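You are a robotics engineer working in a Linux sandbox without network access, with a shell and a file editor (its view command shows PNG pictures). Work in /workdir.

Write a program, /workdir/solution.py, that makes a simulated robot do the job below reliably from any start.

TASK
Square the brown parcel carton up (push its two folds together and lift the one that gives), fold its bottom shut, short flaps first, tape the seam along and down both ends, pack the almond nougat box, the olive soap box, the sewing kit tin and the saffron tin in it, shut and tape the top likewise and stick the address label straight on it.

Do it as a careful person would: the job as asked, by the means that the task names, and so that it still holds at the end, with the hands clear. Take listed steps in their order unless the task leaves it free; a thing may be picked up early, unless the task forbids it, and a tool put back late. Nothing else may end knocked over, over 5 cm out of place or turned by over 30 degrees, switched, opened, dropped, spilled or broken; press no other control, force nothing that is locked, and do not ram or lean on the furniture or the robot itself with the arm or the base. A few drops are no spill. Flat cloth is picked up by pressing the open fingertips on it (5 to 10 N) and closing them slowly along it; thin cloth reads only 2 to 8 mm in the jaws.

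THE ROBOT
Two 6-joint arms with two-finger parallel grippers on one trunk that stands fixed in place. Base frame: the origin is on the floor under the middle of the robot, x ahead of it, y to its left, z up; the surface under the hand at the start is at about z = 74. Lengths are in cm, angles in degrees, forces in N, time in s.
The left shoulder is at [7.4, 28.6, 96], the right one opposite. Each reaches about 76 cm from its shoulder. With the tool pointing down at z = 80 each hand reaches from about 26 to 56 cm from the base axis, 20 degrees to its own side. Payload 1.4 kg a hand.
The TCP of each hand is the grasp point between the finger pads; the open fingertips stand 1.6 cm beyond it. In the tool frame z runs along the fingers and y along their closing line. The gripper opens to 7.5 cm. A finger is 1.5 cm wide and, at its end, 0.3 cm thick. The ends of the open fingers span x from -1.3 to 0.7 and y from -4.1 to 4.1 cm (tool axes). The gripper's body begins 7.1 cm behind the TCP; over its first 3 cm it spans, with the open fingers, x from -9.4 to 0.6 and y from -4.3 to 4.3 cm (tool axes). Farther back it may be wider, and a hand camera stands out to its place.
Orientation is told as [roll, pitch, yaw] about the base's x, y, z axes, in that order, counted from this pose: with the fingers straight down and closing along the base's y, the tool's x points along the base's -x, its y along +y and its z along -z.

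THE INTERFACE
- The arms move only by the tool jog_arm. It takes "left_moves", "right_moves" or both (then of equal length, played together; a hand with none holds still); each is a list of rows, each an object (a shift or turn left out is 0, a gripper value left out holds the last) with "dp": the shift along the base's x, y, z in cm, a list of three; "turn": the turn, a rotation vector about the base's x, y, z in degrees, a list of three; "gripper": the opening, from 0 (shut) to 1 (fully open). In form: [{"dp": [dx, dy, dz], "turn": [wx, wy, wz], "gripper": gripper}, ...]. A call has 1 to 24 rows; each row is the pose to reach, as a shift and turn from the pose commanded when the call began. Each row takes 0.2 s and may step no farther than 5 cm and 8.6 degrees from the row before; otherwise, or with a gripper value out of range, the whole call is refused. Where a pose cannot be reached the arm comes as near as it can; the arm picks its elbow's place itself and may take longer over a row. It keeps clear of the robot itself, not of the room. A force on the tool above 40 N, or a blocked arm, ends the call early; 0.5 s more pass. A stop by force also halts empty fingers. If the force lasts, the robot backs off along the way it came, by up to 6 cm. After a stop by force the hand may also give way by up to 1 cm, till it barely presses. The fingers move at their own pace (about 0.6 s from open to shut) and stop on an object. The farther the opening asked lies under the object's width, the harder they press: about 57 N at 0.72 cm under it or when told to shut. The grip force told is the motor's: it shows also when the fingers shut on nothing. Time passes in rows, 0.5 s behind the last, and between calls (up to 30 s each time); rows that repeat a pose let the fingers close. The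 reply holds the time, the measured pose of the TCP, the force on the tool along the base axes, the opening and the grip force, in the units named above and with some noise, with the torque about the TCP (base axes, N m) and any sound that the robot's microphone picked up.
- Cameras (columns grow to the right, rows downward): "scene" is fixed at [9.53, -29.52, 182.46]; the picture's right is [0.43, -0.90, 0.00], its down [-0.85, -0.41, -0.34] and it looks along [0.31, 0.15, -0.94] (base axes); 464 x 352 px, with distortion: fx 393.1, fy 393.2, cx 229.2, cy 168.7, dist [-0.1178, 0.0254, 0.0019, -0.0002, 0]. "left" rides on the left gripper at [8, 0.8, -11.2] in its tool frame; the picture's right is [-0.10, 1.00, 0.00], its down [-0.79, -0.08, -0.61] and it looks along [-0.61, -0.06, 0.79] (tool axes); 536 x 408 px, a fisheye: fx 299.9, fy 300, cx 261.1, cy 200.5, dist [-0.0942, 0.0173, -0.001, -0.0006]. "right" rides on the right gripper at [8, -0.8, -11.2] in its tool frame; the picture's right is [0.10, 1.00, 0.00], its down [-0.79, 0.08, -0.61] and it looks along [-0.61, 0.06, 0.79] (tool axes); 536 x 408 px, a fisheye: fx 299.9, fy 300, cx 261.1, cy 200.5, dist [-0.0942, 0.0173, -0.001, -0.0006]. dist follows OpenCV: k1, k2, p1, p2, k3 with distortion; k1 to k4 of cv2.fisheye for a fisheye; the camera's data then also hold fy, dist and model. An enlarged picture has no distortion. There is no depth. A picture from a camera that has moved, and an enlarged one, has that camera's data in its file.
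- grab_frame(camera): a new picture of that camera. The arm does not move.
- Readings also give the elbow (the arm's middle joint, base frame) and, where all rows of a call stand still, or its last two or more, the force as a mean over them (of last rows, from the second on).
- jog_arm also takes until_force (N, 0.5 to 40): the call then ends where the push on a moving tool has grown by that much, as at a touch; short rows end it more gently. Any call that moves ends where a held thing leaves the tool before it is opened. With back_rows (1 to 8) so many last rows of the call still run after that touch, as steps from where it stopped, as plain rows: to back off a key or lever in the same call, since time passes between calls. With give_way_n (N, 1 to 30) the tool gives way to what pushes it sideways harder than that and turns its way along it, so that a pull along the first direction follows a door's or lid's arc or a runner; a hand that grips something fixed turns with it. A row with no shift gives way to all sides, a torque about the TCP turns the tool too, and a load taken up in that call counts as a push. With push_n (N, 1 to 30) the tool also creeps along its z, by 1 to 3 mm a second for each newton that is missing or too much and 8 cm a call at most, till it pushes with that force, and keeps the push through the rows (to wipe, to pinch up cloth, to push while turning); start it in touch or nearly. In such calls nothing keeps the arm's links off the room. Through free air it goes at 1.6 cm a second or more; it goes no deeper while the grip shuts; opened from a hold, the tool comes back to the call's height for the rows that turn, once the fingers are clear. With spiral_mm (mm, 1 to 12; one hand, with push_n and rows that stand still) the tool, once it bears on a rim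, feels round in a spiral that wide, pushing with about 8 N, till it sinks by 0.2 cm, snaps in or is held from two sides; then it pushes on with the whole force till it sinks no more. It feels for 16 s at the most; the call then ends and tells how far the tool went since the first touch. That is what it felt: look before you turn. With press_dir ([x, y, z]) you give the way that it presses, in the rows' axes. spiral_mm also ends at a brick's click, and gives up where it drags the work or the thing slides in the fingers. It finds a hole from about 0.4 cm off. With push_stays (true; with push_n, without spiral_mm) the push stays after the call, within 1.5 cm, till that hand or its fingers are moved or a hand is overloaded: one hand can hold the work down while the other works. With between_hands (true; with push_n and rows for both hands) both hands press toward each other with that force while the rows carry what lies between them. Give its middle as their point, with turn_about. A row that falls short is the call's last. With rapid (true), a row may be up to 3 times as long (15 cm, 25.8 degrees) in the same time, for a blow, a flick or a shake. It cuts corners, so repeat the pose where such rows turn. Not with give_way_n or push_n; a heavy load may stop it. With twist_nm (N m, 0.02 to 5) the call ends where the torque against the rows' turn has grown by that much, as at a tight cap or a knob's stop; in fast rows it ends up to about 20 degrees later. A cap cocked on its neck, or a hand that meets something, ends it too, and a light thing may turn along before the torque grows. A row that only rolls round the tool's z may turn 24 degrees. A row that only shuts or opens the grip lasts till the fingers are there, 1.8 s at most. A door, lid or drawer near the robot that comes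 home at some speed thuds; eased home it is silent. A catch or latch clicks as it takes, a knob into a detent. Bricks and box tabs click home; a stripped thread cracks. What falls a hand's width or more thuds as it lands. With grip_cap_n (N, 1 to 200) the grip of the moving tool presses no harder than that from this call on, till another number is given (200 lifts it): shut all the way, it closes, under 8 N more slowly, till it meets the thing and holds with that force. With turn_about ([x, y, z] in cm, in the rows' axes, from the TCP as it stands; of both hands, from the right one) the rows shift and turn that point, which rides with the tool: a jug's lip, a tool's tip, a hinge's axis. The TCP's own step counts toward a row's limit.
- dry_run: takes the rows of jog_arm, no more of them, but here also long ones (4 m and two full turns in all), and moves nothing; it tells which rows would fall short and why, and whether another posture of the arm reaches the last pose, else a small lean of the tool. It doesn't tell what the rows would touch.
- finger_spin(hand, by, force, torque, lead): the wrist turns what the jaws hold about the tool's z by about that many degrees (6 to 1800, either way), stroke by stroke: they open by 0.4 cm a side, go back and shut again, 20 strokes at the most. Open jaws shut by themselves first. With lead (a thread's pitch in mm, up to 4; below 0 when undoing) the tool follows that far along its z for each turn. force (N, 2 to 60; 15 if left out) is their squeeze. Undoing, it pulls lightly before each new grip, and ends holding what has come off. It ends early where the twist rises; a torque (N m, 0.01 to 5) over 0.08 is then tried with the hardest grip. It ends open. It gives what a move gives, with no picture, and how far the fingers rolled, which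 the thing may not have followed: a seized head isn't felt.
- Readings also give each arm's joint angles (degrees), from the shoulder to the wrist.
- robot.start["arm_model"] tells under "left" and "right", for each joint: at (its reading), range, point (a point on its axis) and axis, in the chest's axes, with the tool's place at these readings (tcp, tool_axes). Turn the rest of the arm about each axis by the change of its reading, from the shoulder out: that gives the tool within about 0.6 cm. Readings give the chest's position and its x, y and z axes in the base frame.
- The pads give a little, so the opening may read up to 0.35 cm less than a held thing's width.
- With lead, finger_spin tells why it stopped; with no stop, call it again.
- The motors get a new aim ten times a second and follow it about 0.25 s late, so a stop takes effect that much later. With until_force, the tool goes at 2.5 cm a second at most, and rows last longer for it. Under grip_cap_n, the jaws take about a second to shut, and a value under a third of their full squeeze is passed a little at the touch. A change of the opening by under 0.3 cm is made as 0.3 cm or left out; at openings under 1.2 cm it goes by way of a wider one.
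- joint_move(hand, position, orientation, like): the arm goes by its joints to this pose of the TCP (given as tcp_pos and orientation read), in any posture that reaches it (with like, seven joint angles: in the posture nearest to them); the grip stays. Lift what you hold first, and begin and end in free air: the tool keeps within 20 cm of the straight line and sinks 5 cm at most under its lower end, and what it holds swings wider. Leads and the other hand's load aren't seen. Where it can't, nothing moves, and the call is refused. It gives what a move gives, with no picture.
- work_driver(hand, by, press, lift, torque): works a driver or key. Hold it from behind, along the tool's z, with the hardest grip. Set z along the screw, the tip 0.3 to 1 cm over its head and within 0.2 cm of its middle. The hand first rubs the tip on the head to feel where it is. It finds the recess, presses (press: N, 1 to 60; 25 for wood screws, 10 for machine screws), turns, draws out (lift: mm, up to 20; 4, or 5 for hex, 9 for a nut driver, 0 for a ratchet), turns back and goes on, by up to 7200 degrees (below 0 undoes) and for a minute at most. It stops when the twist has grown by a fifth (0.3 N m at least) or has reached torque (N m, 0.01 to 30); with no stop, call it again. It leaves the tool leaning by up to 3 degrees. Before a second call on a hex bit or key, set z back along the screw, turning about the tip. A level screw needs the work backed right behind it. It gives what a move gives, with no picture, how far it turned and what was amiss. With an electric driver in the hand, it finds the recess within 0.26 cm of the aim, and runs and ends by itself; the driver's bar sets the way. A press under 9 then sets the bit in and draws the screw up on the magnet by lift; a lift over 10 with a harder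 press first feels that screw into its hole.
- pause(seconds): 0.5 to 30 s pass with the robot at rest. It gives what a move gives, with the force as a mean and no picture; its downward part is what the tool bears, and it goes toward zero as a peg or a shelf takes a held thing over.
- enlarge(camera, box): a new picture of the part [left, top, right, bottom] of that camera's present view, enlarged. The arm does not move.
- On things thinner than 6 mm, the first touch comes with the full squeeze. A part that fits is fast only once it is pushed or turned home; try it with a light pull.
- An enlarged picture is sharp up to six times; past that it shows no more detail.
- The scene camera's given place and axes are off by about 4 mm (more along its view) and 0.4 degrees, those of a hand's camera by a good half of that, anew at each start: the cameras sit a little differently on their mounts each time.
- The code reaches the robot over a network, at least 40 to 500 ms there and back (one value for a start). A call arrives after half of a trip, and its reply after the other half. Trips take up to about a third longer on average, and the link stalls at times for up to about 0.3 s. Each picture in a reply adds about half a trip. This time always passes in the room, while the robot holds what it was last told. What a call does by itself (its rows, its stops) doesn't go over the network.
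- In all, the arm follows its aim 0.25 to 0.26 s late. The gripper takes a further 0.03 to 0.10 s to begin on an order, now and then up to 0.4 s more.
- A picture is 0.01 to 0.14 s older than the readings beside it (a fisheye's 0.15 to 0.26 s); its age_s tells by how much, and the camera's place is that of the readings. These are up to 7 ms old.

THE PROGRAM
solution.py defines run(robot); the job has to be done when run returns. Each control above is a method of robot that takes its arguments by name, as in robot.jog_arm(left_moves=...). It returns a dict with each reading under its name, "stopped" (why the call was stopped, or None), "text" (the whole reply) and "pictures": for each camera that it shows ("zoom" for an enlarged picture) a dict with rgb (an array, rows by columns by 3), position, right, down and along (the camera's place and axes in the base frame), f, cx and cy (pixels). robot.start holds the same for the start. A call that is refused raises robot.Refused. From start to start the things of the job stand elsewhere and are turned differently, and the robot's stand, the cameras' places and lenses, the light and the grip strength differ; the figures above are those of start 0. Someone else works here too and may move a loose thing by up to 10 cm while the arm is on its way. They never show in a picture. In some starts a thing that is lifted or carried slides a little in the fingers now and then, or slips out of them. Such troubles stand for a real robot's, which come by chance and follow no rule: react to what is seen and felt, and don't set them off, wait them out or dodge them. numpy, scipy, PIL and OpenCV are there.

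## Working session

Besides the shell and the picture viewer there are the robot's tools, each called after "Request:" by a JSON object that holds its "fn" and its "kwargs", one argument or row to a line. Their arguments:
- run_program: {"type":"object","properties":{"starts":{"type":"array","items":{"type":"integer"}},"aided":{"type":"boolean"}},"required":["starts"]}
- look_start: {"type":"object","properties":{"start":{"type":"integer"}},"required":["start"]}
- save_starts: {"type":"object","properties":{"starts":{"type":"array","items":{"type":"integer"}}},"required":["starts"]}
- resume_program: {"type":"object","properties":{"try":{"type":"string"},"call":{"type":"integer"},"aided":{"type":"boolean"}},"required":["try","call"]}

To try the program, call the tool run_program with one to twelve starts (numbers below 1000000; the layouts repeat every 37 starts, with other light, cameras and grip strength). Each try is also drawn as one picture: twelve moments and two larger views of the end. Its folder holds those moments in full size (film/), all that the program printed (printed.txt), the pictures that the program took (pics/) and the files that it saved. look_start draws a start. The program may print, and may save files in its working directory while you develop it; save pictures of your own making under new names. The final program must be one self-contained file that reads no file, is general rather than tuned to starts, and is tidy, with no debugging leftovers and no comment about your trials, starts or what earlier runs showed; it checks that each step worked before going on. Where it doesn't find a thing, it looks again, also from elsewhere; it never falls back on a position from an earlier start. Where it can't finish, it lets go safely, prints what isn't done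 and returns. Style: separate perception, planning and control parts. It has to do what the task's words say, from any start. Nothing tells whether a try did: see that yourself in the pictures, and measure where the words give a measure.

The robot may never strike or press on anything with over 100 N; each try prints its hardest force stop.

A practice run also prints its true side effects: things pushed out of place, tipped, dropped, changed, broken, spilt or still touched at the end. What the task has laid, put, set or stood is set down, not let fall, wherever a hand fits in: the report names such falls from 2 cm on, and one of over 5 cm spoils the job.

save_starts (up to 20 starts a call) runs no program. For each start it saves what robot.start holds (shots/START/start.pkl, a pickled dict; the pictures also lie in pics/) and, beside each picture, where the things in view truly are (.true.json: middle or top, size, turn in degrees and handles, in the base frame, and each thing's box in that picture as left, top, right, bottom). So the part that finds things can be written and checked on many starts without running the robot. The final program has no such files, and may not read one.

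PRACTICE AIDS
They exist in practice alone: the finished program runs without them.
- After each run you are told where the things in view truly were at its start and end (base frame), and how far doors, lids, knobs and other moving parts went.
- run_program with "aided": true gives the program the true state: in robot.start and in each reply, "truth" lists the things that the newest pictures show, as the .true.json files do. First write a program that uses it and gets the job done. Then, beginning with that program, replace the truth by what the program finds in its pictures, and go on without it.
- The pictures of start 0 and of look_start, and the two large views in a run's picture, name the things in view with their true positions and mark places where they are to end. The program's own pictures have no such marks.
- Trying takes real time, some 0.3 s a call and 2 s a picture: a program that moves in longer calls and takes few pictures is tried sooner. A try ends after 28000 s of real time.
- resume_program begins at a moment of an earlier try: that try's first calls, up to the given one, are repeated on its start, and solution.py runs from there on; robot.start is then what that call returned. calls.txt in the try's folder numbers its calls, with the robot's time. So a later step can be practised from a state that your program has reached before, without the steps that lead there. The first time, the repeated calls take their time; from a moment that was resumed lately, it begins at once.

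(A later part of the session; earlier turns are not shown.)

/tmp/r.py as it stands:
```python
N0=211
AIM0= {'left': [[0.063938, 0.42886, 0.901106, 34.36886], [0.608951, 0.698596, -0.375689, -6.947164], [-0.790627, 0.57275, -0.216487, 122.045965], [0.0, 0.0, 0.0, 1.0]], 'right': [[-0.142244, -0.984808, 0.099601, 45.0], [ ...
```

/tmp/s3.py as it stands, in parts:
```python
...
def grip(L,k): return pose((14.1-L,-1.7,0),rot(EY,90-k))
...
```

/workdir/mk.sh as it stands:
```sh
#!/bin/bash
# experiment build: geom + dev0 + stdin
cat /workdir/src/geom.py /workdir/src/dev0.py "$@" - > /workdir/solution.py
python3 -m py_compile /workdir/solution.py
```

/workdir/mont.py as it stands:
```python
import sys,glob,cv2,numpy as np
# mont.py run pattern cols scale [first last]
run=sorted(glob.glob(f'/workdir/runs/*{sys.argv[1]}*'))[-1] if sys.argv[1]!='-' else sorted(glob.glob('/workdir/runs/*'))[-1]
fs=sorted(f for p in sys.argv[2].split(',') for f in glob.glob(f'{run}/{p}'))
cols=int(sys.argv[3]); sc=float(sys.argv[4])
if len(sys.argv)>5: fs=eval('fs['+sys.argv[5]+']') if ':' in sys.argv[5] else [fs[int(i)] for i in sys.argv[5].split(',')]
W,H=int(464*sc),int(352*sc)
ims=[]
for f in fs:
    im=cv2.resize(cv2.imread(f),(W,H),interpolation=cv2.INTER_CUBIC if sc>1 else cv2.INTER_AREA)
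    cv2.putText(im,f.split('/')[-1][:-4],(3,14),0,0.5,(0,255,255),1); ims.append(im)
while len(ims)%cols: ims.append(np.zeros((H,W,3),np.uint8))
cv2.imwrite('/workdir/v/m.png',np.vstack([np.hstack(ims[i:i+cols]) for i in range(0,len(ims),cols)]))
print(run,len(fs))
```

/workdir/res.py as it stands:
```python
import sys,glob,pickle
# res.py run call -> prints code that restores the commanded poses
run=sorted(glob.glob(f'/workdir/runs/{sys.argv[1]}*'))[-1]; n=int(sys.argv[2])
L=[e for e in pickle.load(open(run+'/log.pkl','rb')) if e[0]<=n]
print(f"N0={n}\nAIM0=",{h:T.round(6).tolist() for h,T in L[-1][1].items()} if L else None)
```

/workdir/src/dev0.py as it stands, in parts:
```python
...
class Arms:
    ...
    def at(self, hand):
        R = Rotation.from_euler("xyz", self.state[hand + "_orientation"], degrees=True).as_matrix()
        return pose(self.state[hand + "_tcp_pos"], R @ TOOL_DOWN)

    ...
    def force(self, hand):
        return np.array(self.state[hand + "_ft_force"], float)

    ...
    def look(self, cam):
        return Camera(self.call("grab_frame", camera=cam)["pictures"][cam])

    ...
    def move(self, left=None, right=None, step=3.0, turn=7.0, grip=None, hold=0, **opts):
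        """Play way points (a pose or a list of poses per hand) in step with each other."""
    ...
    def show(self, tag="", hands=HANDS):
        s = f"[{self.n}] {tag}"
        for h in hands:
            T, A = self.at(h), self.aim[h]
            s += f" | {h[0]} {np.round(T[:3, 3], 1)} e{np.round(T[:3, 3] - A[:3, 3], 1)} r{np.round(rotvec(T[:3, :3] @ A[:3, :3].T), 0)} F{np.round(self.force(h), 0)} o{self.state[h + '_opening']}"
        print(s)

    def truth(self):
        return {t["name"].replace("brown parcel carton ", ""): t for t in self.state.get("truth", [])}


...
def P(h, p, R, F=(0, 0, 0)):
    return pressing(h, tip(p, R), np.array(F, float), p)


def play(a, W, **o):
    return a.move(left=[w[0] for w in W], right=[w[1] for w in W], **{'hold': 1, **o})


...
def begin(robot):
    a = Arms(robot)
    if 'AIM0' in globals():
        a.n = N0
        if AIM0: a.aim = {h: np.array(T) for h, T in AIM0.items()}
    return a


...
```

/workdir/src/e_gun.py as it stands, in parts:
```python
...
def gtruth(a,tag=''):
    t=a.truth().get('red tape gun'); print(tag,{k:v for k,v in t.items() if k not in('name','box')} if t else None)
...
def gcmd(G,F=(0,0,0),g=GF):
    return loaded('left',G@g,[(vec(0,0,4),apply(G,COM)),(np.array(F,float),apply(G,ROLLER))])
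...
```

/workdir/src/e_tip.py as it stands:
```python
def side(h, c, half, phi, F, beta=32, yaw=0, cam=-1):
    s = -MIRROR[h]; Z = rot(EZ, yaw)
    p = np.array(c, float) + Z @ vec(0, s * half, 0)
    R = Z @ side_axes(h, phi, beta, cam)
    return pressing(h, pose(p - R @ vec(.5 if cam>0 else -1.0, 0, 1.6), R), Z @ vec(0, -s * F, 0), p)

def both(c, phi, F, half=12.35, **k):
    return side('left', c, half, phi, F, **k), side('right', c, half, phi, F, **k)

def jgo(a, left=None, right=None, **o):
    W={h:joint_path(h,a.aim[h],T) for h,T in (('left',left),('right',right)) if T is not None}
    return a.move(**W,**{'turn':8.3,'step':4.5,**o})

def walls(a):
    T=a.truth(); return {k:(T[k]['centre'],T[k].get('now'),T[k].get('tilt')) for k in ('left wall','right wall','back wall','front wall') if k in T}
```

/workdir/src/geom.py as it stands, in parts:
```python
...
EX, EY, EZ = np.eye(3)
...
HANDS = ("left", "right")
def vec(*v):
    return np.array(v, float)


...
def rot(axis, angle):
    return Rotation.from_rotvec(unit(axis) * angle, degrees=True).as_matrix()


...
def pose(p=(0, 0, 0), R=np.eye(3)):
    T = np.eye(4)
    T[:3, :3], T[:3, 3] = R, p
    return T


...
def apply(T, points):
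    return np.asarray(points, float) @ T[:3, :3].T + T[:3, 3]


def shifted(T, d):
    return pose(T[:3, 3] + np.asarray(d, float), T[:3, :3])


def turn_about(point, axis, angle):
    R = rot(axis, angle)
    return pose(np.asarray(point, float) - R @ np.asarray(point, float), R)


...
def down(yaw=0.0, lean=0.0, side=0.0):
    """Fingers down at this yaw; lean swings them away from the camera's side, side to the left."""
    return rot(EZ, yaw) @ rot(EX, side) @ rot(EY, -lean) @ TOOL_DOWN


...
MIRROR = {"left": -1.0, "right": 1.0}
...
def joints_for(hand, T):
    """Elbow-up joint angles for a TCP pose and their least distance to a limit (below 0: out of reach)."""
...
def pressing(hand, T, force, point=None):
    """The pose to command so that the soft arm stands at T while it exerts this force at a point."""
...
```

View /workdir/start0/pics/000_scene.png

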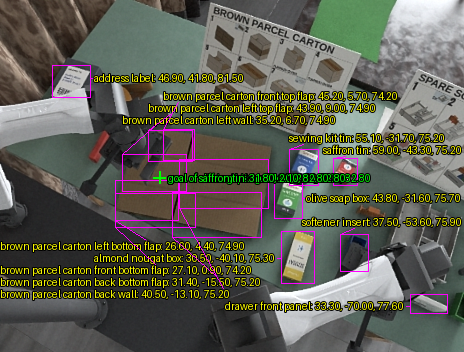

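```bash
cd /workdir; python3 res.py 042 21 > /tmp/r.py; cat > src/e_roll.py <<'EOF'
def pinch(c, yaw=0, F=7, lean=10, side=38, half=12.45, up=0.0, ay=0):
    W=[]
    for h in HANDS:
        s=-MIRROR[h]; Z=rot(EZ,yaw)
        p=np.array(c,float)+Z@vec(0,s*half,0)
        R=Z@rot(EY,-ay)@down(0,lean,-s*side)
        W.append(P(h,p,R,Z@vec(0,-s*F,up)))
    return W
def box(a,tag=''):
    a.look('scene'); T=a.truth()
    g=lambda k,f:T.get(k,{}).get(f)
    print(f'[{a.n}]',tag,'L',g('left wall','centre'),'R',g('right wall','centre'),'B',g('back wall','centre'),g('back wall','tilt'),'in',g('inside','top'),g('inside','yaw'),'| tips',*[np.round(apply(a.at(h),(-.3,0,1.6)),1) for h in HANDS])
EOF
./mk.sh src/e_tip.py src/e_roll.py /tmp/r.py <<'EOF'
def run(robot):
    a=begin(robot); a.show(); box(a)
    print({k:{kk:vv for kk,vv in v.items() if kk not in('box','name')} for k,v in a.truth().items() if k in('left wall','right wall')})
    c=vec(42.35-3.5,-4.4,82.8)
    a.move(**{h:shifted(a.aim[h],(0,0,max(0,97-a.aim[h][2,3]))) for h in HANDS},step=4)
    W=pinch(c+14*EZ,F=0,half=17); jgo(a,*W)
    play(a,[pinch(c,F=0,half=16)],step=3); box(a,'beside')
    play(a,[pinch(c,F=0),pinch(c,F=6)],step=1); box(a,'pinched')
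    for dz,dx in ((3,0),(6,0),(9,0),(12,0)):
        play(a,[pinch(c+vec(dx,0,dz),F=6,up=.7)],step=1); box(a,f'lift {dz}')
EOF
```

```text
(no output)
```

Request:
{"fn": "resume_program", "kwargs": {
  "try": "042_start7",
  "call": 21,
  "aided": true
}}

```text
start 7: the program ran to its end; ended at 58 s after 15 calls; force stops 0; side effects: none; picture: runs/073_start7/film.png
truly, at the start (base frame, cm): brown parcel carton middle [46.0, 4.5, 74.2], turned -90.0 degrees; almond nougat box middle [60.4, -43.7, 75.3], turned -1.0 degrees; brown parcel carton inside top [41.5, 4.5, 82.8], turned -90.0 degrees; olive soap box middle [39.0, -31.2, 75.7], turned -88.0 degrees; sewing kit tin middle [51.2, -30.5, 75.2], turned -71.0 degrees; saffron tin middle [36.4, -46.7, 75.2], turned -98.0 degrees; address label middle [50.5, 42.5, 81.5], turned -90.0 degrees; drawer front panel middle [38.3, -70.0, 77.6], turned -90.0 degrees; softener insert middle [42.5, -53.6, 75.9], turned -87.0 degrees; label feeder middle [53.1, 42.5, 77.7], turned -90.0 degrees; liquid detergent gate middle [55.0, -54.0, 76.8], turned -85.0 degrees; red tape gun middle [49.4, 26.5, 76.9], turned 0.0 degrees; soap drawer body middle [54.6, -70.0, 76.4], turned -90.0 degrees; bleach insert middle [41.5, -85.9, 75.9], turned -94.0 degrees; brown parcel carton left bottom flap middle [37.0, 8.0, 74.9], turned to 0.0 degrees (shut 90.0, open 0.0); brown parcel carton left wall middle [46.0, 8.0, 74.9], turned to 2.0 degrees (shut 90.0, open 0.0)
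truly, at the end (base frame, cm): brown parcel carton middle [42.4, 1.6, 74.2], turned -93.0 degrees; almond nougat box middle [60.4, -43.7, 75.3], turned -1.0 degrees; brown parcel carton inside top [37.9, 1.8, 82.8], turned -93.0 degrees; olive soap box middle [39.0, -31.2, 75.7], turned -88.0 degrees; sewing kit tin middle [51.2, -30.5, 75.2], turned -71.0 degrees; saffron tin middle [36.4, -46.7, 75.2], turned -98.0 degrees; address label middle [50.5, 42.5, 81.5], turned -90.0 degrees; brown parcel carton back wall middle [42.1, -3.6, 90.7], turned to 108.0 degrees (shut 90.0, open 0.0); brown parcel carton back bottom flap middle [32.7, -3.1, 90.7], turned to 0.1 degrees (shut 90.0, open 0.0); brown parcel carton right wall middle [41.5, -13.2, 82.4], turned to 72.0 degrees (shut 90.0, open 0.0); brown parcel carton left wall middle [42.9, 11.1, 82.5], turned to 72.0 degrees (shut 90.0, open 0.0); brown parcel carton left bottom flap middle [33.9, 11.6, 82.5], turned to -0.1 degrees (shut 90.0, open 0.0); brown parcel carton right bottom flap middle [32.5, -12.7, 82.4], turned to -0.0 degrees (shut 90.0, open 0.0); brown parcel carton back top flap middle [51.4, -4.2, 90.7], turned to 0.1 degrees (shut 90.0, open 0.0); brown parcel carton right top flap middle [50.5, -13.7, 82.4], turned to -0.1 degrees (shut 90.0, open 0.0); brown parcel carton left top flap middle [51.9, 10.6, 82.5], turned to -0.0 degrees (shut 90.0, open 0.0)
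truly, parts that move: brown parcel carton left bottom flap turns from 90 (shut) to 0 (open) degrees: 0 at the start, -0.1 to 0 on the way, -0.1 at the end; brown parcel carton left wall turns from 90 (shut) to 0 (open) degrees: 2 at the start, 2 to 135 on the way, 72 at the end; brown parcel carton right wall turns from 90 (shut) to 0 (open) degrees: 2 at the start, 2 to 135 on the way, 72 at the end; brown parcel carton back wall turns from 90 (shut) to 0 (open) degrees: 178 at the start, 45 to 178 on the way, 108 at the end; brown parcel carton right bottom flap turns from 90 (shut) to 0 (open) degrees: -0 at the start, -0 to -0 on the way, -0 at the end; brown parcel carton left top flap turns from 90 (shut) to 0 (open) degrees: 0 at the start, 0 to 0 on the way, -0 at the end; brown parcel carton back bottom flap turns from 90 (shut) to 0 (open) degrees: 0 at the start, -0.1 to 0.1 on the way, 0.1 at the end; brown parcel carton back top flap turns from 90 (shut) to 0 (open) degrees: 0 at the start, 0 to 0.1 on the way, 0.1 at the end
[21]  | l [33.9 23.9 95.6] e[-0.1 -0.1 -0.3] r[-0.  0.  0.] F[ 1.  0. -1.] o0.0 | r [ 41.7 -33.2  97.2] e[-0.   0.3 -0.1] r[-0.  0. -0.] F[ 1.  1. -1.] o0.0
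[22]  L [42.1, 7.8, 82.8] R [42.6, -16.6, 82.7] B [42.4, -6.0, 91.3] None in [37.9, -2.9, 82.8] -89.0 | tips [34.2 23.4 94.1] [ 42.4 -33.7  95.9]
{'right wall': {'centre': [42.6, -16.6, 82.7], 'moves': 'turns', 'axis': [-1.0, -0.02, 0.0], 'pivot': [42.5, -14.9, 74.3], 'now': 79.4, 'shut_open': [90.0, 0.0]}, 'left wall': {'centre': [42.1, 7.8, 82.8], 'moves': 'turns', 'axis': [-1.0, -0.02, 0.0], 'pivot': [42.1, 6.0, 91.1], 'now': 79.4, 'shut_open': [90.0, 0.0]}}
[26] beside L [42.1, 7.8, 82.8] R [42.6, -16.6, 82.7] B [42.4, -6.0, 91.3] None in [37.9, -2.9, 82.8] -89.0 | tips [39.  11.5 83.2] [ 39.2 -20.6  83.2]
[28] pinched L [42.2, 8.0, 82.8] R [42.5, -16.4, 82.7] B [42.4, -5.8, 91.3] None in [37.9, -2.7, 82.9] -89.0 | tips [38.6  7.6 83.2] [ 38.8 -16.6  82.9]
[30] lift 3 L [42.4, 8.0, 82.6] R [42.2, -16.2, 85.6] B [42.3, -6.3, 92.5] None in [37.9, -0.7, 84.3] -90.0 | tips [39.   6.8 86.5] [ 38.5 -16.2  85.8]
[32] lift 6 L [42.4, 8.2, 82.6] R [42.0, -15.3, 88.7] B [42.2, -5.7, 94.0] None in [37.8, 1.0, 85.7] -91.0 | tips [38.8  6.2 89.9] [ 38.4 -15.4  89.1]
[34] lift 9 L [42.6, 8.6, 83.3] R [41.9, -14.8, 90.0] B [42.6, -5.1, 95.0] None in [38.0, 1.5, 86.7] -92.0 | tips [38.5  6.3 92.5] [ 38.3 -15.2  92.3]
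[36] lift 12 L [42.9, 11.1, 82.5] R [41.5, -13.2, 82.4] B [42.1, -3.6, 90.7] None in [37.9, 1.8, 82.8] -93.0 | tips [38.7  6.  95.7] [ 38.4 -15.   95.7]
```

```bash
cd /workdir; cat > src/e_roll.py <<'EOF'
def pinch(c, yaw=0, F=7, lean=10, side=38, half=12.45, up=0.0, ay=0, skew=(0,0,0)):
    W=[]
    for h in HANDS:
        s=-MIRROR[h]; Z=rot(EZ,yaw)
        p=np.array(c,float)+Z@(vec(0,s*half,0)+s*np.array(skew))
        R=Z@rot(EY,-ay)@down(0,lean,-s*side)
        W.append(P(h,p,R,Z@vec(0,-s*F,up)))
    return W
def box(a,tag=''):
    a.look('scene'); T=a.truth()
    g=lambda k,f:T.get(k,{}).get(f)
    ax=g('left wall','axis') or g('right wall','axis') or [0,0,0]
    print(f'[{a.n}]',tag,'L',g('left wall','centre'),'R',g('right wall','centre'),'sq',g('left wall','now'),'tilt',round(math.degrees(math.atan2(ax[2],-ax[0]))),'| tips',*[np.round(apply(a.at(h),(-.3,0,1.6)),1) for h in HANDS],'F',*[np.round(a.force(h)) for h in HANDS])
EOF
./mk.sh src/e_tip.py src/e_roll.py /tmp/r.py <<'EOF'
def run(robot):
    a=begin(robot)
    c=vec(42.35-3.5,-4.4,82.4); k=dict(skew=(0,0,-.6))
    a.move(**{h:shifted(a.aim[h],(0,0,max(0,97-a.aim[h][2,3]))) for h in HANDS},step=4)
    W=pinch(c+14*EZ,F=0,half=17); jgo(a,*W)
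    play(a,[pinch(c,F=0,half=16)],step=3)
    play(a,[pinch(c,F=0,**k),pinch(c,F=12,**k)],step=1); box(a,'pinched')
    for dz,dx in ((3,0),(6,0),(9,0),(12,0)):
        play(a,[pinch(c+vec(dx,0,dz),F=12,up=.7,**k)],step=1); box(a,f'lift {dz}')
EOF
```

```text
(no output)
```

Request:
{"fn": "resume_program", "kwargs": {
  "try": "042_start7",
  "call": 21,
  "aided": true
}}

```text
start 7: the program ran to its end; ended at 58 s after 13 calls; force stops 0; side effects: none; picture: runs/074_start7/film.png
truly, at the start (base frame, cm): brown parcel carton middle [46.0, 4.5, 74.2], turned -90.0 degrees; almond nougat box middle [60.4, -43.7, 75.3], turned -1.0 degrees; brown parcel carton inside top [41.5, 4.5, 82.8], turned -90.0 degrees; olive soap box middle [39.0, -31.2, 75.7], turned -88.0 degrees; sewing kit tin middle [51.2, -30.5, 75.2], turned -71.0 degrees; saffron tin middle [36.4, -46.7, 75.2], turned -98.0 degrees; address label middle [50.5, 42.5, 81.5], turned -90.0 degrees; drawer front panel middle [38.3, -70.0, 77.6], turned -90.0 degrees; softener insert middle [42.5, -53.6, 75.9], turned -87.0 degrees; label feeder middle [53.1, 42.5, 77.7], turned -90.0 degrees; liquid detergent gate middle [55.0, -54.0, 76.8], turned -85.0 degrees; red tape gun middle [49.4, 26.5, 76.9], turned 0.0 degrees; soap drawer body middle [54.6, -70.0, 76.4], turned -90.0 degrees; bleach insert middle [41.5, -85.9, 75.9], turned -94.0 degrees; brown parcel carton left bottom flap middle [37.0, 8.0, 74.9], turned to 0.0 degrees (shut 90.0, open 0.0); brown parcel carton left wall middle [46.0, 8.0, 74.9], turned to 2.0 degrees (shut 90.0, open 0.0)
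truly, at the end (base frame, cm): brown parcel carton middle [40.5, -1.1, 74.2], turned -97.0 degrees; almond nougat box middle [60.4, -43.7, 75.3], turned -1.0 degrees; olive soap box middle [39.0, -31.2, 75.7], turned -88.0 degrees; sewing kit tin middle [51.2, -30.5, 75.2], turned -71.0 degrees; saffron tin middle [36.4, -46.7, 75.2], turned -98.0 degrees; address label middle [50.5, 42.5, 81.5], turned -90.0 degrees; brown parcel carton back wall middle [40.0, -5.0, 91.1], turned to 103.7 degrees (shut 90.0, open 0.0); brown parcel carton back bottom flap middle [30.7, -3.9, 91.1], turned to 0.1 degrees (shut 90.0, open 0.0); brown parcel carton left wall middle [41.7, 9.0, 82.7], turned to 76.3 degrees (shut 90.0, open 0.0); brown parcel carton right wall middle [38.8, -15.2, 82.6], turned to 76.3 degrees (shut 90.0, open 0.0); brown parcel carton left bottom flap middle [32.8, 10.1, 82.7], turned to -0.1 degrees (shut 90.0, open 0.0); brown parcel carton back top flap middle [49.3, -6.2, 91.1], turned to 0.2 degrees (shut 90.0, open 0.0); brown parcel carton right bottom flap middle [29.8, -14.0, 82.6], turned to 0.9 degrees (shut 90.0, open 0.0); brown parcel carton right top flap middle [47.7, -16.2, 82.6], turned to -0.1 degrees (shut 90.0, open 0.0); brown parcel carton left top flap middle [50.6, 8.0, 82.7], turned to -0.0 degrees (shut 90.0, open 0.0); brown parcel carton front bottom flap middle [31.1, 0.0, 74.2], turned to -0.0 degrees (shut 90.0, open 0.0)
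truly, parts that move: brown parcel carton left bottom flap turns from 90 (shut) to 0 (open) degrees: 0 at the start, -0.1 to 0 on the way, -0.1 at the end; brown parcel carton left wall turns from 90 (shut) to 0 (open) degrees: 2 at the start, 2 to 79.4 on the way, 76.3 at the end; brown parcel carton right wall turns from 90 (shut) to 0 (open) degrees: 79.4 at the start, 42 to 79.4 on the way, 76.3 at the end; brown parcel carton right bottom flap turns from 90 (shut) to 0 (open) degrees: -0 at the start, -0 to 0.9 on the way, 0.9 at the end; brown parcel carton right top flap turns from 90 (shut) to 0 (open) degrees: -0.1 at the start, -0.1 to -0.1 on the way, -0.1 at the end; brown parcel carton left top flap turns from 90 (shut) to 0 (open) degrees: -0 at the start, -0 to -0 on the way, -0 at the end; brown parcel carton back wall turns from 90 (shut) to 0 (open) degrees: 100.6 at the start, 100.6 to 138 on the way, 103.7 at the end; brown parcel carton back bottom flap turns from 90 (shut) to 0 (open) degrees: -0 at the start, -0 to 0.1 on the way, 0.1 at the end
[26] pinched L [42.1, 6.2, 82.4] R [42.0, -16.5, 91.1] sq 47.9 tilt 0 | tips [38.6  5.5 83.9] [ 38.1 -14.1  84.7] F [0. 6. 1.] [-0. -7.  1.]
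[28] lift 3 L [42.0, 6.0, 82.4] R [41.6, -15.6, 93.6] sq 42.0 tilt 0 | tips [38.3  4.2 87.2] [ 37.7 -13.4  87.6] F [-1.  1. -1.] [-1. -2. -1.]
[30] lift 6 L [41.9, 6.5, 82.5] R [41.1, -14.5, 94.7] sq 42.1 tilt 0 | tips [38.3  4.2 90.2] [ 37.6 -13.2  90.7] F [-1.  1. -0.] [-2.  0. -3.]
[32] lift 9 L [41.4, 7.6, 82.8] R [41.0, -13.3, 95.1] sq 50.9 tilt 0 | tips [38.   4.2 93.4] [ 37.6 -13.2  93.7] F [-1.  1. -1.] [-0. -0. -2.]
[34] lift 12 L [41.7, 9.0, 82.7] R [38.8, -15.2, 82.6] sq 76.3 tilt 0 | tips [38.2  4.1 96.3] [ 37.7 -13.1  97. ] F [ 0. -0. -2.] [-0.  0. -0.]
```

```bash
cd /workdir; ls runs/074_start7/pics runs/074_start7/film; python3 mont.py 074 'pics/*scene.png' 2 1.3 0:2
```

```text
runs/074_start7/film:
00_44s.png
01_44s.png
02_44s.png
03_49s.png
04_52s.png
05_54s.png
06_54s.png
07_55s.png
08_57s.png
09_58s.png
10_58s.png
11_58s.png

runs/074_start7/pics:
029_scene.json
029_scene.png
035_scene.json
035_scene.png
037_scene.json
037_scene.png
039_scene.json
039_scene.png
041_scene.json
041_scene.png
043_scene.json
043_scene.png
/workdir/runs/074_start7 2
```

View /workdir/runs/074_start7/film.png

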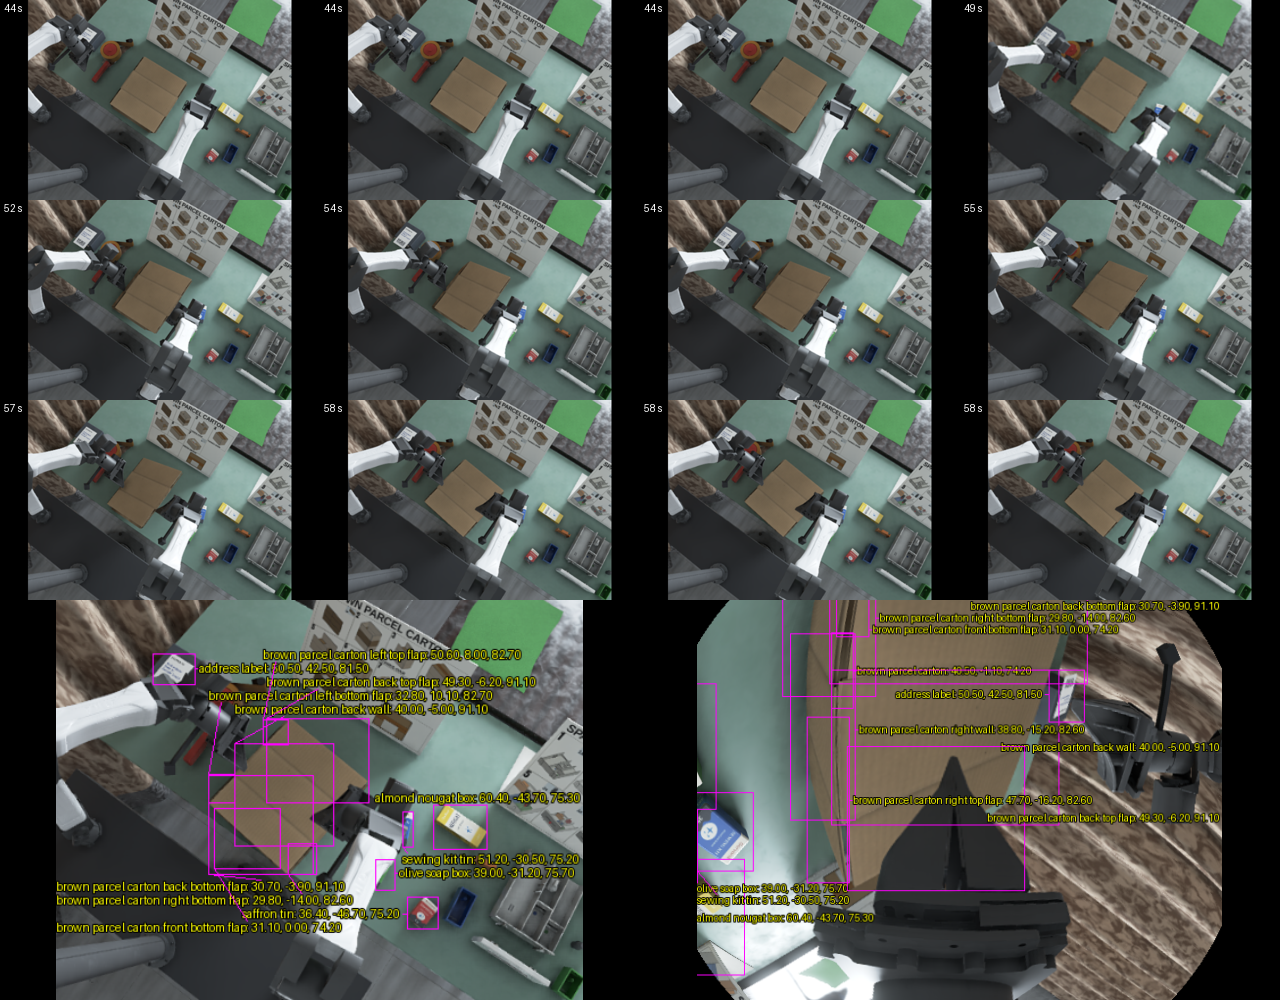

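```bash
cd /workdir; ./mk.sh src/e_tip.py src/e_roll.py /tmp/r.py <<'EOF'
def run(robot):
    a=begin(robot)
    c=vec(42.35-3.5,-4.4,82.4); k=dict(skew=(0,0,-.3),side=58)
    a.move(**{h:shifted(a.aim[h],(0,0,max(0,97-a.aim[h][2,3]))) for h in HANDS},step=4)
    W=pinch(c+10*EZ,F=0,half=18,**k); jgo(a,*W)
    play(a,[pinch(c,F=0,half=16,**k)],step=3)
    play(a,[pinch(c,F=0,**k),pinch(c,F=8,**k)],step=1); box(a,'pinched')
    for dz,dx in ((3,0),(6,0),(9,0),(12,0)):
        play(a,[pinch(c+vec(dx,0,dz),F=8,up=.7,**k)],step=1); box(a,f'lift {dz}')
EOF
```

```text
(no output)
```

Request:
{"fn": "resume_program", "kwargs": {
  "try": "042_start7",
  "call": 21,
  "aided": true
}}

```text
start 7: the program ran to its end; ended at 58 s after 13 calls; force stops 0; side effects: none; picture: runs/075_start7/film.png
truly, at the start (base frame, cm): brown parcel carton middle [46.0, 4.5, 74.2], turned -90.0 degrees; almond nougat box middle [60.4, -43.7, 75.3], turned -1.0 degrees; brown parcel carton inside top [41.5, 4.5, 82.8], turned -90.0 degrees; olive soap box middle [39.0, -31.2, 75.7], turned -88.0 degrees; sewing kit tin middle [51.2, -30.5, 75.2], turned -71.0 degrees; saffron tin middle [36.4, -46.7, 75.2], turned -98.0 degrees; address label middle [50.5, 42.5, 81.5], turned -90.0 degrees; drawer front panel middle [38.3, -70.0, 77.6], turned -90.0 degrees; softener insert middle [42.5, -53.6, 75.9], turned -87.0 degrees; label feeder middle [53.1, 42.5, 77.7], turned -90.0 degrees; liquid detergent gate middle [55.0, -54.0, 76.8], turned -85.0 degrees; red tape gun middle [49.4, 26.5, 76.9], turned 0.0 degrees; soap drawer body middle [54.6, -70.0, 76.4], turned -90.0 degrees; bleach insert middle [41.5, -85.9, 75.9], turned -94.0 degrees; brown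 parcel carton left bottom flap middle [37.0, 8.0, 74.9], turned to 0.0 degrees (shut 90.0, open 0.0); brown parcel carton left wall middle [46.0, 8.0, 74.9], turned to 2.0 degrees (shut 90.0, open 0.0)
truly, at the end (base frame, cm): brown parcel carton middle [41.6, 0.8, 74.2], turned -96.0 degrees; almond nougat box middle [60.4, -43.7, 75.3], turned -1.0 degrees; olive soap box middle [39.0, -31.2, 75.7], turned -88.0 degrees; sewing kit tin middle [51.2, -30.5, 75.2], turned -71.0 degrees; saffron tin middle [36.4, -46.7, 75.2], turned -98.0 degrees; address label middle [50.5, 42.5, 81.5], turned -90.0 degrees; brown parcel carton back wall middle [41.1, -3.5, 91.0], turned to 104.7 degrees (shut 90.0, open 0.0); brown parcel carton back bottom flap middle [31.8, -2.6, 91.0], turned to 0.0 degrees (shut 90.0, open 0.0); brown parcel carton left wall middle [42.5, 10.7, 82.6], turned to 75.3 degrees (shut 90.0, open 0.0); brown parcel carton right wall middle [40.2, -13.5, 82.5], turned to 75.3 degrees (shut 90.0, open 0.0); brown parcel carton left bottom flap middle [33.6, 11.6, 82.6], turned to -0.1 degrees (shut 90.0, open 0.0); brown parcel carton right bottom flap middle [31.2, -12.6, 82.5], turned to -0.0 degrees (shut 90.0, open 0.0); brown parcel carton right top flap middle [49.1, -14.4, 82.5], turned to -0.1 degrees (shut 90.0, open 0.0); brown parcel carton back top flap middle [50.5, -4.4, 91.0], turned to 0.1 degrees (shut 90.0, open 0.0); brown parcel carton left top flap middle [51.5, 9.9, 82.6], turned to -0.0 degrees (shut 90.0, open 0.0); brown parcel carton front bottom flap middle [32.2, 1.7, 74.2], turned to 0.0 degrees (shut 90.0, open 0.0)
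truly, parts that move: brown parcel carton left bottom flap turns from 90 (shut) to 0 (open) degrees: 0 at the start, -0.1 to 0 on the way, -0.1 at the end; brown parcel carton left wall turns from 90 (shut) to 0 (open) degrees: 2 at the start, 2 to 79.4 on the way, 75.3 at the end; brown parcel carton right wall turns from 90 (shut) to 0 (open) degrees: 79.4 at the start, 55.3 to 79.4 on the way, 75.3 at the end; brown parcel carton right bottom flap turns from 90 (shut) to 0 (open) degrees: -0 at the start, -0 to -0 on the way, -0 at the end; brown parcel carton right top flap turns from 90 (shut) to 0 (open) degrees: -0.1 at the start, -0.1 to -0.1 on the way, -0.1 at the end; brown parcel carton left top flap turns from 90 (shut) to 0 (open) degrees: -0 at the start, -0 to -0 on the way, -0 at the end; brown parcel carton back wall turns from 90 (shut) to 0 (open) degrees: 100.6 at the start, 100.6 to 124.7 on the way, 104.7 at the end; brown parcel carton back bottom flap turns from 90 (shut) to 0 (open) degrees: -0 at the start, -0 to -0 on the way, 0 at the end
[26] pinched L [42.2, 7.9, 82.8] R [42.5, -16.5, 82.7] sq 79.3 tilt 0 | tips [38.7  7.8 82.6] [ 38.8 -16.8  82.7] F [0. 9. 1.] [ 0. -9. -0.]
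[28] lift 3 L [42.5, 8.3, 82.3] R [41.8, -15.7, 86.0] sq 57.8 tilt 0 | tips [38.5  6.9 86.1] [ 38.1 -15.8  86. ] F [-1.  2. -0.] [-1. -3. -1.]
[30] lift 6 L [42.4, 8.8, 82.4] R [41.5, -14.9, 88.1] sq 55.3 tilt 0 | tips [38.2  6.5 89.2] [ 37.9 -15.4  89.2] F [ 0.  0. -1.] [-1. -1. -1.]
[32] lift 9 L [42.3, 9.9, 82.7] R [41.0, -14.0, 87.4] sq 64.9 tilt 0 | tips [38.   6.5 92.3] [ 37.9 -15.3  92.4] F [-0.  1. -0.] [ 0. -1. -2.]
[34] lift 12 L [42.5, 10.7, 82.6] R [40.2, -13.5, 82.5] sq 75.3 tilt 0 | tips [38.   6.3 95.3] [ 38.  -15.1  95.7] F [-0. -0.  0.] [ 0. -2. -0.]
```

```bash
cd /workdir; for r in 057 067; do echo "== $r"; sed -n '/^def run/,$p' runs/${r}_start7/solution.py; cat runs/${r}_start7/printed.txt | cut -c1-260; done
```

```text
== 057
def run(robot):
    a=begin(robot)
    g=vec(39.4,24.8,76.9)
    jgo(a,pose(g+12*EZ,down(0,0)),None,grip={'left':6},grip_cap_n=200)
    a.move(left=pose(g,down(0,0)),hold=2); a.show('at',['left'])
    a.grip('left',0,hold=5,grip_cap_n=10); print(a.state['left_opening'],a.state['left_gripper_force'])
    def G(z,lean,x=39.4): return pressing('left',pose((x,24.8,z),down(0,lean)),vec(0,0,np.interp(z,(90,100),(2,4))))
    def r(t): a.look('scene'); a.show(t,['left']); gtruth(a)
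    a.move(left=[G(82,0),G(90,5)],step=1.5,hold=1); r('90')
    a.move(left=[G(97,10),G(103,20)],step=1.5,hold=1); r('103')
    a.move(left=[G(106,50)],step=1.5,turn=4,hold=3); r('50'); a.look('left')
    a.move(left=[G(108,85)],step=1.5,turn=4,hold=3); r('85'); a.look('left')
    a.grip('left',0,hold=3,grip_cap_n=200); r('clamped')
[112] at | l [39.4 24.7 77. ] e[ 0.  -0.1  0.1] r[-0. -0.  0.] F[ 2. -1. -0.] o6.04
2.24 8.5
[115] 90 | l [39.6 24.7 89.6] e[ 0.1 -0.1 -0.8] r[-1.  0.  0.] F[ 5.  1. -2.] o2.2
 {'centre': [48.8, 25.8, 83.9], 'size': [30.7, 12.5, 5.8], 'yaw': -6.0, 'tilt': 31, 'foot_top_z': [73.3, 94.5], 'handles': [[40.7, 24.8, 88.8]]}
[117] 103 | l [ 39.2  24.7 102.6] e[-0.7 -0.  -1.4] r[-0.  4.  0.] F[ 0. -0. -4.] o2.2
 {'centre': [41.2, 26.5, 90.8], 'size': [30.7, 12.5, 5.8], 'yaw': -5.0, 'tilt': 83, 'foot_top_z': [75.2, 106.3], 'handles': [[39.9, 24.9, 100.0]]}
[119] 50 | l [ 39.3  24.6 105.6] e[-1.3 -0.1 -2.7] r[ 0.  7. -0.] F[ 1.  0. -3.] o2.2
 {'centre': [42.2, 26.9, 93.7], 'size': [30.7, 12.5, 5.8], 'yaw': 10.0, 'tilt': 79, 'foot_top_z': [77.8, 109.6], 'handles': [[40.2, 24.8, 102.8]]}
[122] 85 | l [ 39.4  24.7 107.4] e[-0.4 -0.1 -4.4] r[ 2.  9. -0.] F[ 1.  0. -2.] o2.2
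 {'centre': [42.8, 27.4, 95.4], 'size': [30.7, 12.5, 5.8], 'yaw': 20.0, 'tilt': 78, 'foot_top_z': [79.3, 111.5], 'handles': [[40.7, 25.0, 104.3]]}
[125] clamped | l [ 39.4  24.6 107.5] e[-0.3 -0.1 -4.3] r[ 1.  8. -0.] F[ 1. -0. -2.] o2.19
 {'centre': [42.9, 27.4, 95.5], 'size': [30.7, 12.5, 5.8], 'yaw': 20.0, 'tilt': 77, 'foot_top_z': [79.4, 111.6], 'handles': [[40.8, 24.9, 104.4]]}
== 067
def run(robot):
    a=begin(robot); g=g57
    def st(tag):
        a.look('scene'); 
        try: G=gun_true(a); print('  true roller',np.round(apply(G,ROLLER),1),np.round(G[:3,0],2))
        except KeyError: pass
        grep(a,tag,g); angles(a); print(a.state.pop('heard',''))
    cmd=lambda r,ga,F=(0,0,0): gcmd(gun_at2(r,ga),F,g)
    R=down(40,25,0)
    a.move(left=cmd((48,22,100),-45),right=[tip((42,-10,90),R),tip((40,-10,98),R),tip((25,11,98),R),tip((25.5,13,90),R)],hold=1)
    a.move(right=[tip((35.5,11,90),R)],step=1.5,hold=1)
    a.move(right=[tip((33,11.5,91),R),tip((32,10,99),R),tip((40,-22,97),down(10,25))]); st('pushed'); a.zoom_at((38,0,93),22)
    T=a.truth(); print({k:t['centre'] for k,t in T.items() if 'wall' in k or 'flap' in k})
  true roller [ 48.3  22.  100.8] [ 0.   -0.74 -0.67]
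[181] pushed roller [47.9 21.9 99.8] X [-0.   -0.7  -0.71] F [-1.6, -1.6, -5.2] M [0.41, 0.03, 0.09] 2.19 
[181]  {'right wall': 87.7, 'right b': 99.6, 'back b': 90.2, 'front b': 90.4, 'left b': 98.7} [40.7, 0.6, 92.1] -125.0

{'right wall': [33.4, -9.6, 87.6], 'right bottom flap': [36.0, -6.3, 91.6], 'back bottom flap': [43.8, -2.5, 92.7], 'back wall': [47.4, -5.0, 87.6], 'right top flap': [33.4, -9.6, 78.7], 'front bottom flap': [37.1, 3.1, 92.7], 'back top flap': [47.3, -5.0, 78.
```

```bash
cd /workdir; python3 res.py 067 183 > /tmp/r.py; ./mk.sh src/e_tip.py src/e_gun.py src/e_roll.py /tmp/r.py <<'EOF'
def run(robot):
    a=begin(robot); g=g57
    G0=pose((49.4,26.5,76.9))
    Gt=lambda t,up=0: shifted(turn_about(apply(G0,(15.3,0,-2.9)),EY,t)@G0,(0,0,up))
    def r(t): a.look('scene'); a.show(t,['left']); gtruth(a)
    T=gcmd(Gt(60,3),g=g); print(np.round(joints_for('left',T)[0]))
    jgo(a,shifted(T,(0,0,6))); a.move(left=T,hold=2); r('above')
    def cmd(t,lean,dz=0):
        p=apply(Gt(t),g[:3,3])+dz*EZ
        return pressing('left',pose(p,down(0,lean)),vec(0,0,1.5))
    a.move(left=[cmd(60,40,-.5)],step=1,hold=1,grip={'left':0},grip_cap_n=25); r('touch')
    a.move(left=[cmd(t,l) for t,l in((50,25),(40,10),(30,0))],step=1.5,turn=4,hold=1); r('30')
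    a.move(left=[cmd(t,0) for t in(20,10,5,0)],step=1.5,hold=2); r('0'); a.look('left')
    a.grip('left',6,hold=2); a.move(left=shifted(a.aim['left'],(0,0,15)),hold=1); r('off')
EOF
```

```text
(no output)
```

Request:
{"fn": "resume_program", "kwargs": {
  "try": "067_start7",
  "call": 183,
  "aided": true
}}

```text
start 7: the program ran to its end; ended at 407 s after 13 calls; force stops 0; side effects: parcel gun on the floor; picture: runs/076_start7/film.png
truly, at the start (base frame, cm): brown parcel carton middle [46.0, 4.5, 74.2], turned -90.0 degrees; almond nougat box middle [60.4, -43.7, 75.3], turned -1.0 degrees; brown parcel carton inside top [41.5, 4.5, 82.8], turned -90.0 degrees; olive soap box middle [39.0, -31.2, 75.7], turned -88.0 degrees; sewing kit tin middle [51.2, -30.5, 75.2], turned -71.0 degrees; saffron tin middle [36.4, -46.7, 75.2], turned -98.0 degrees; address label middle [50.5, 42.5, 81.5], turned -90.0 degrees; drawer front panel middle [38.3, -70.0, 77.6], turned -90.0 degrees; softener insert middle [42.5, -53.6, 75.9], turned -87.0 degrees; label feeder middle [53.1, 42.5, 77.7], turned -90.0 degrees; liquid detergent gate middle [55.0, -54.0, 76.8], turned -85.0 degrees; red tape gun middle [49.4, 26.5, 76.9], turned 0.0 degrees; soap drawer body middle [54.6, -70.0, 76.4], turned -90.0 degrees; bleach insert middle [41.5, -85.9, 75.9], turned -94.0 degrees; brown parcel carton left bottom flap middle [37.0, 8.0, 74.9], turned to 0.0 degrees (shut 90.0, open 0.0); brown parcel carton left wall middle [46.0, 8.0, 74.9], turned to 2.0 degrees (shut 90.0, open 0.0)
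truly, at the end (base frame, cm): brown parcel carton middle [33.6, 5.6, 87.6], turned -125.0 degrees; almond nougat box middle [60.4, -43.7, 75.3], turned -1.0 degrees; brown parcel carton inside top [40.7, 0.6, 92.1], turned -125.0 degrees; olive soap box middle [39.0, -31.2, 75.7], turned -88.0 degrees; sewing kit tin middle [51.2, -30.5, 75.2], turned -71.0 degrees; saffron tin middle [36.4, -46.7, 75.2], turned -98.0 degrees; address label middle [50.5, 42.5, 81.5], turned -90.0 degrees; brown parcel carton right wall middle [33.4, -9.6, 87.6], turned to 87.7 degrees (shut 90.0, open 0.0); brown parcel carton left wall middle [47.5, 10.2, 87.6], turned to 87.7 degrees (shut 90.0, open 0.0); brown parcel carton right bottom flap middle [36.0, -6.3, 91.6], turned to 99.6 degrees (shut 90.0, open 0.0); brown parcel carton left bottom flap middle [44.9, 6.8, 91.7], turned to 98.7 degrees (shut 90.0, open 0.0); brown parcel carton front bottom flap middle [37.1, 3.1, 92.7], turned to 90.4 degrees (shut 90.0, open 0.0); brown parcel carton back bottom flap middle [43.8, -2.5, 92.7], turned to 90.2 degrees (shut 90.0, open 0.0); brown parcel carton back wall middle [47.4, -5.0, 87.6], turned to 92.3 degrees (shut 90.0, open 0.0); brown parcel carton left top flap middle [47.5, 10.2, 78.7], turned to -0.0 degrees (shut 90.0, open 0.0); brown parcel carton right top flap middle [33.4, -9.6, 78.7], turned to -0.1 degrees (shut 90.0, open 0.0)
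truly, parts that move: brown parcel carton left bottom flap turns from 90 (shut) to 0 (open) degrees: 0 at the start, 0 to 98.7 on the way, 98.7 at the end; brown parcel carton left wall turns from 90 (shut) to 0 (open) degrees: 2 at the start, 2 to 87.7 on the way, 87.7 at the end; brown parcel carton right wall turns from 90 (shut) to 0 (open) degrees: 87.7 at the start, 87.7 to 87.7 on the way, 87.7 at the end; brown parcel carton right bottom flap turns from 90 (shut) to 0 (open) degrees: 99.6 at the start, 99.6 to 99.6 on the way, 99.6 at the end; brown parcel carton back bottom flap turns from 90 (shut) to 0 (open) degrees: 90.2 at the start, 90.2 to 90.2 on the way, 90.2 at the end; brown parcel carton back wall turns from 90 (shut) to 0 (open) degrees: 92.3 at the start, 92.3 to 92.3 on the way, 92.3 at the end; brown parcel carton right top flap turns from 90 (shut) to 0 (open) degrees: -0.1 at the start, -0.1 to -0.1 on the way, -0.1 at the end; brown parcel carton front bottom flap turns from 90 (shut) to 0 (open) degrees: 90.4 at the start, 90.4 to 90.4 on the way, 90.4 at the end
[  8.   9. 143. -83.  96.   4.]
  stopped: 184 stopped in row 12 (left hand): the arm was blocked; the commanded pose is now the measured one
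[186] above | l [ 53.8  24.8 107.2] e[ 1.2  0.  -0.5] r[-0.  2. -0.] F[-2. -0. -4.] o2.19
 {'centre': [62.1, 26.4, 97.1], 'size': [30.7, 12.5, 5.8], 'yaw': -3.0, 'tilt': 53, 'foot_top_z': [83.1, 111.0], 'handles': [[56.3, 25.0, 104.5]]}
[188] touch | l [ 52.5  24.7 102.4] e[-0.7 -0.1  2.6] r[-1. -6. -0.] F[-2.  0. -4.] o2.19
 {'centre': [48.4, 27.3, 91.2], 'size': [30.7, 12.5, 5.8], 'yaw': 171.0, 'tilt': 114, 'foot_top_z': [75.8, 106.6], 'handles': [[52.1, 24.9, 99.6]]}
[190] 30 | l [41.6 24.5 94.9] e[ 0.  -0.4  4.6] r[-2. -9.  0.] F[-0. -0. -3.] o2.19
 {'centre': [34.2, 26.6, 85.9], 'size': [30.7, 12.5, 5.8], 'yaw': 178.0, 'tilt': 133, 'foot_top_z': [72.6, 99.3], 'handles': [[40.5, 24.6, 92.8]]}
[192] 0 | l [36.9 25.1 81.4] e[0.1 0.3 4.9] r[ 0. -9.  1.] F[ 0. -0.  1.] o2.19
 {'centre': [26.6, 27.8, 77.0], 'size': [30.7, 12.5, 5.8], 'yaw': 176.0, 'tilt': 160, 'foot_top_z': [69.0, 85.0], 'handles': [[35.3, 25.5, 80.2]]}
  HEARD 194 thud, thud
[196] off | l [37.  25.  95.9] e[0.2 0.2 4.4] r[-0. -9.  1.] F[-1.  1. -1.] o5.99
 None
```

```bash
cd /workdir; ./mk.sh src/e_tip.py src/e_gun.py src/e_roll.py /tmp/r.py <<'EOF'
def run(robot):
    a=begin(robot); g=g57
    G0=pose((49.4,26.5,76.9))
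    Gt=lambda t,up=0,back=0: shifted(turn_about(apply(G0,(15.3,0,-2.9)),EY,t)@G0,(-back,0,up))
    def r(t): a.look('scene'); a.show(t,['left']); gtruth(a)
    T=gcmd(Gt(75,5,8),g=g); print(np.round(joints_for('left',T)[0]))
    jgo(a,shifted(T,(0,0,5)),turn=5,step=3); a.move(left=T,hold=2); r('above')
    a.move(left=gcmd(Gt(65,0,2),F=(0,0,-3),g=g),step=1.5,turn=4,hold=2); r('touch')
    def cmd(t,lean,dz=0):
        p=apply(Gt(t),g[:3,3])+dz*EZ
        return pressing('left',pose(p,down(0,lean)),vec(0,0,0))
    a.move(left=[cmd(t,l) for t,l in((60,70),(55,50),(45,25))],step=1.5,turn=4,hold=1); r('45')
    a.move(left=[cmd(t,l) for t,l in((35,10),(25,0))],step=1.5,turn=4,hold=1); r('25')
    a.move(left=[cmd(t,0) for t in(20,10,5,0)],step=1.5,hold=2); r('0'); a.look('left')
    a.grip('left',6,hold=2); a.move(left=shifted(a.aim['left'],(0,0,15)),hold=1); r('off')
EOF
```

```text
(no output)
```

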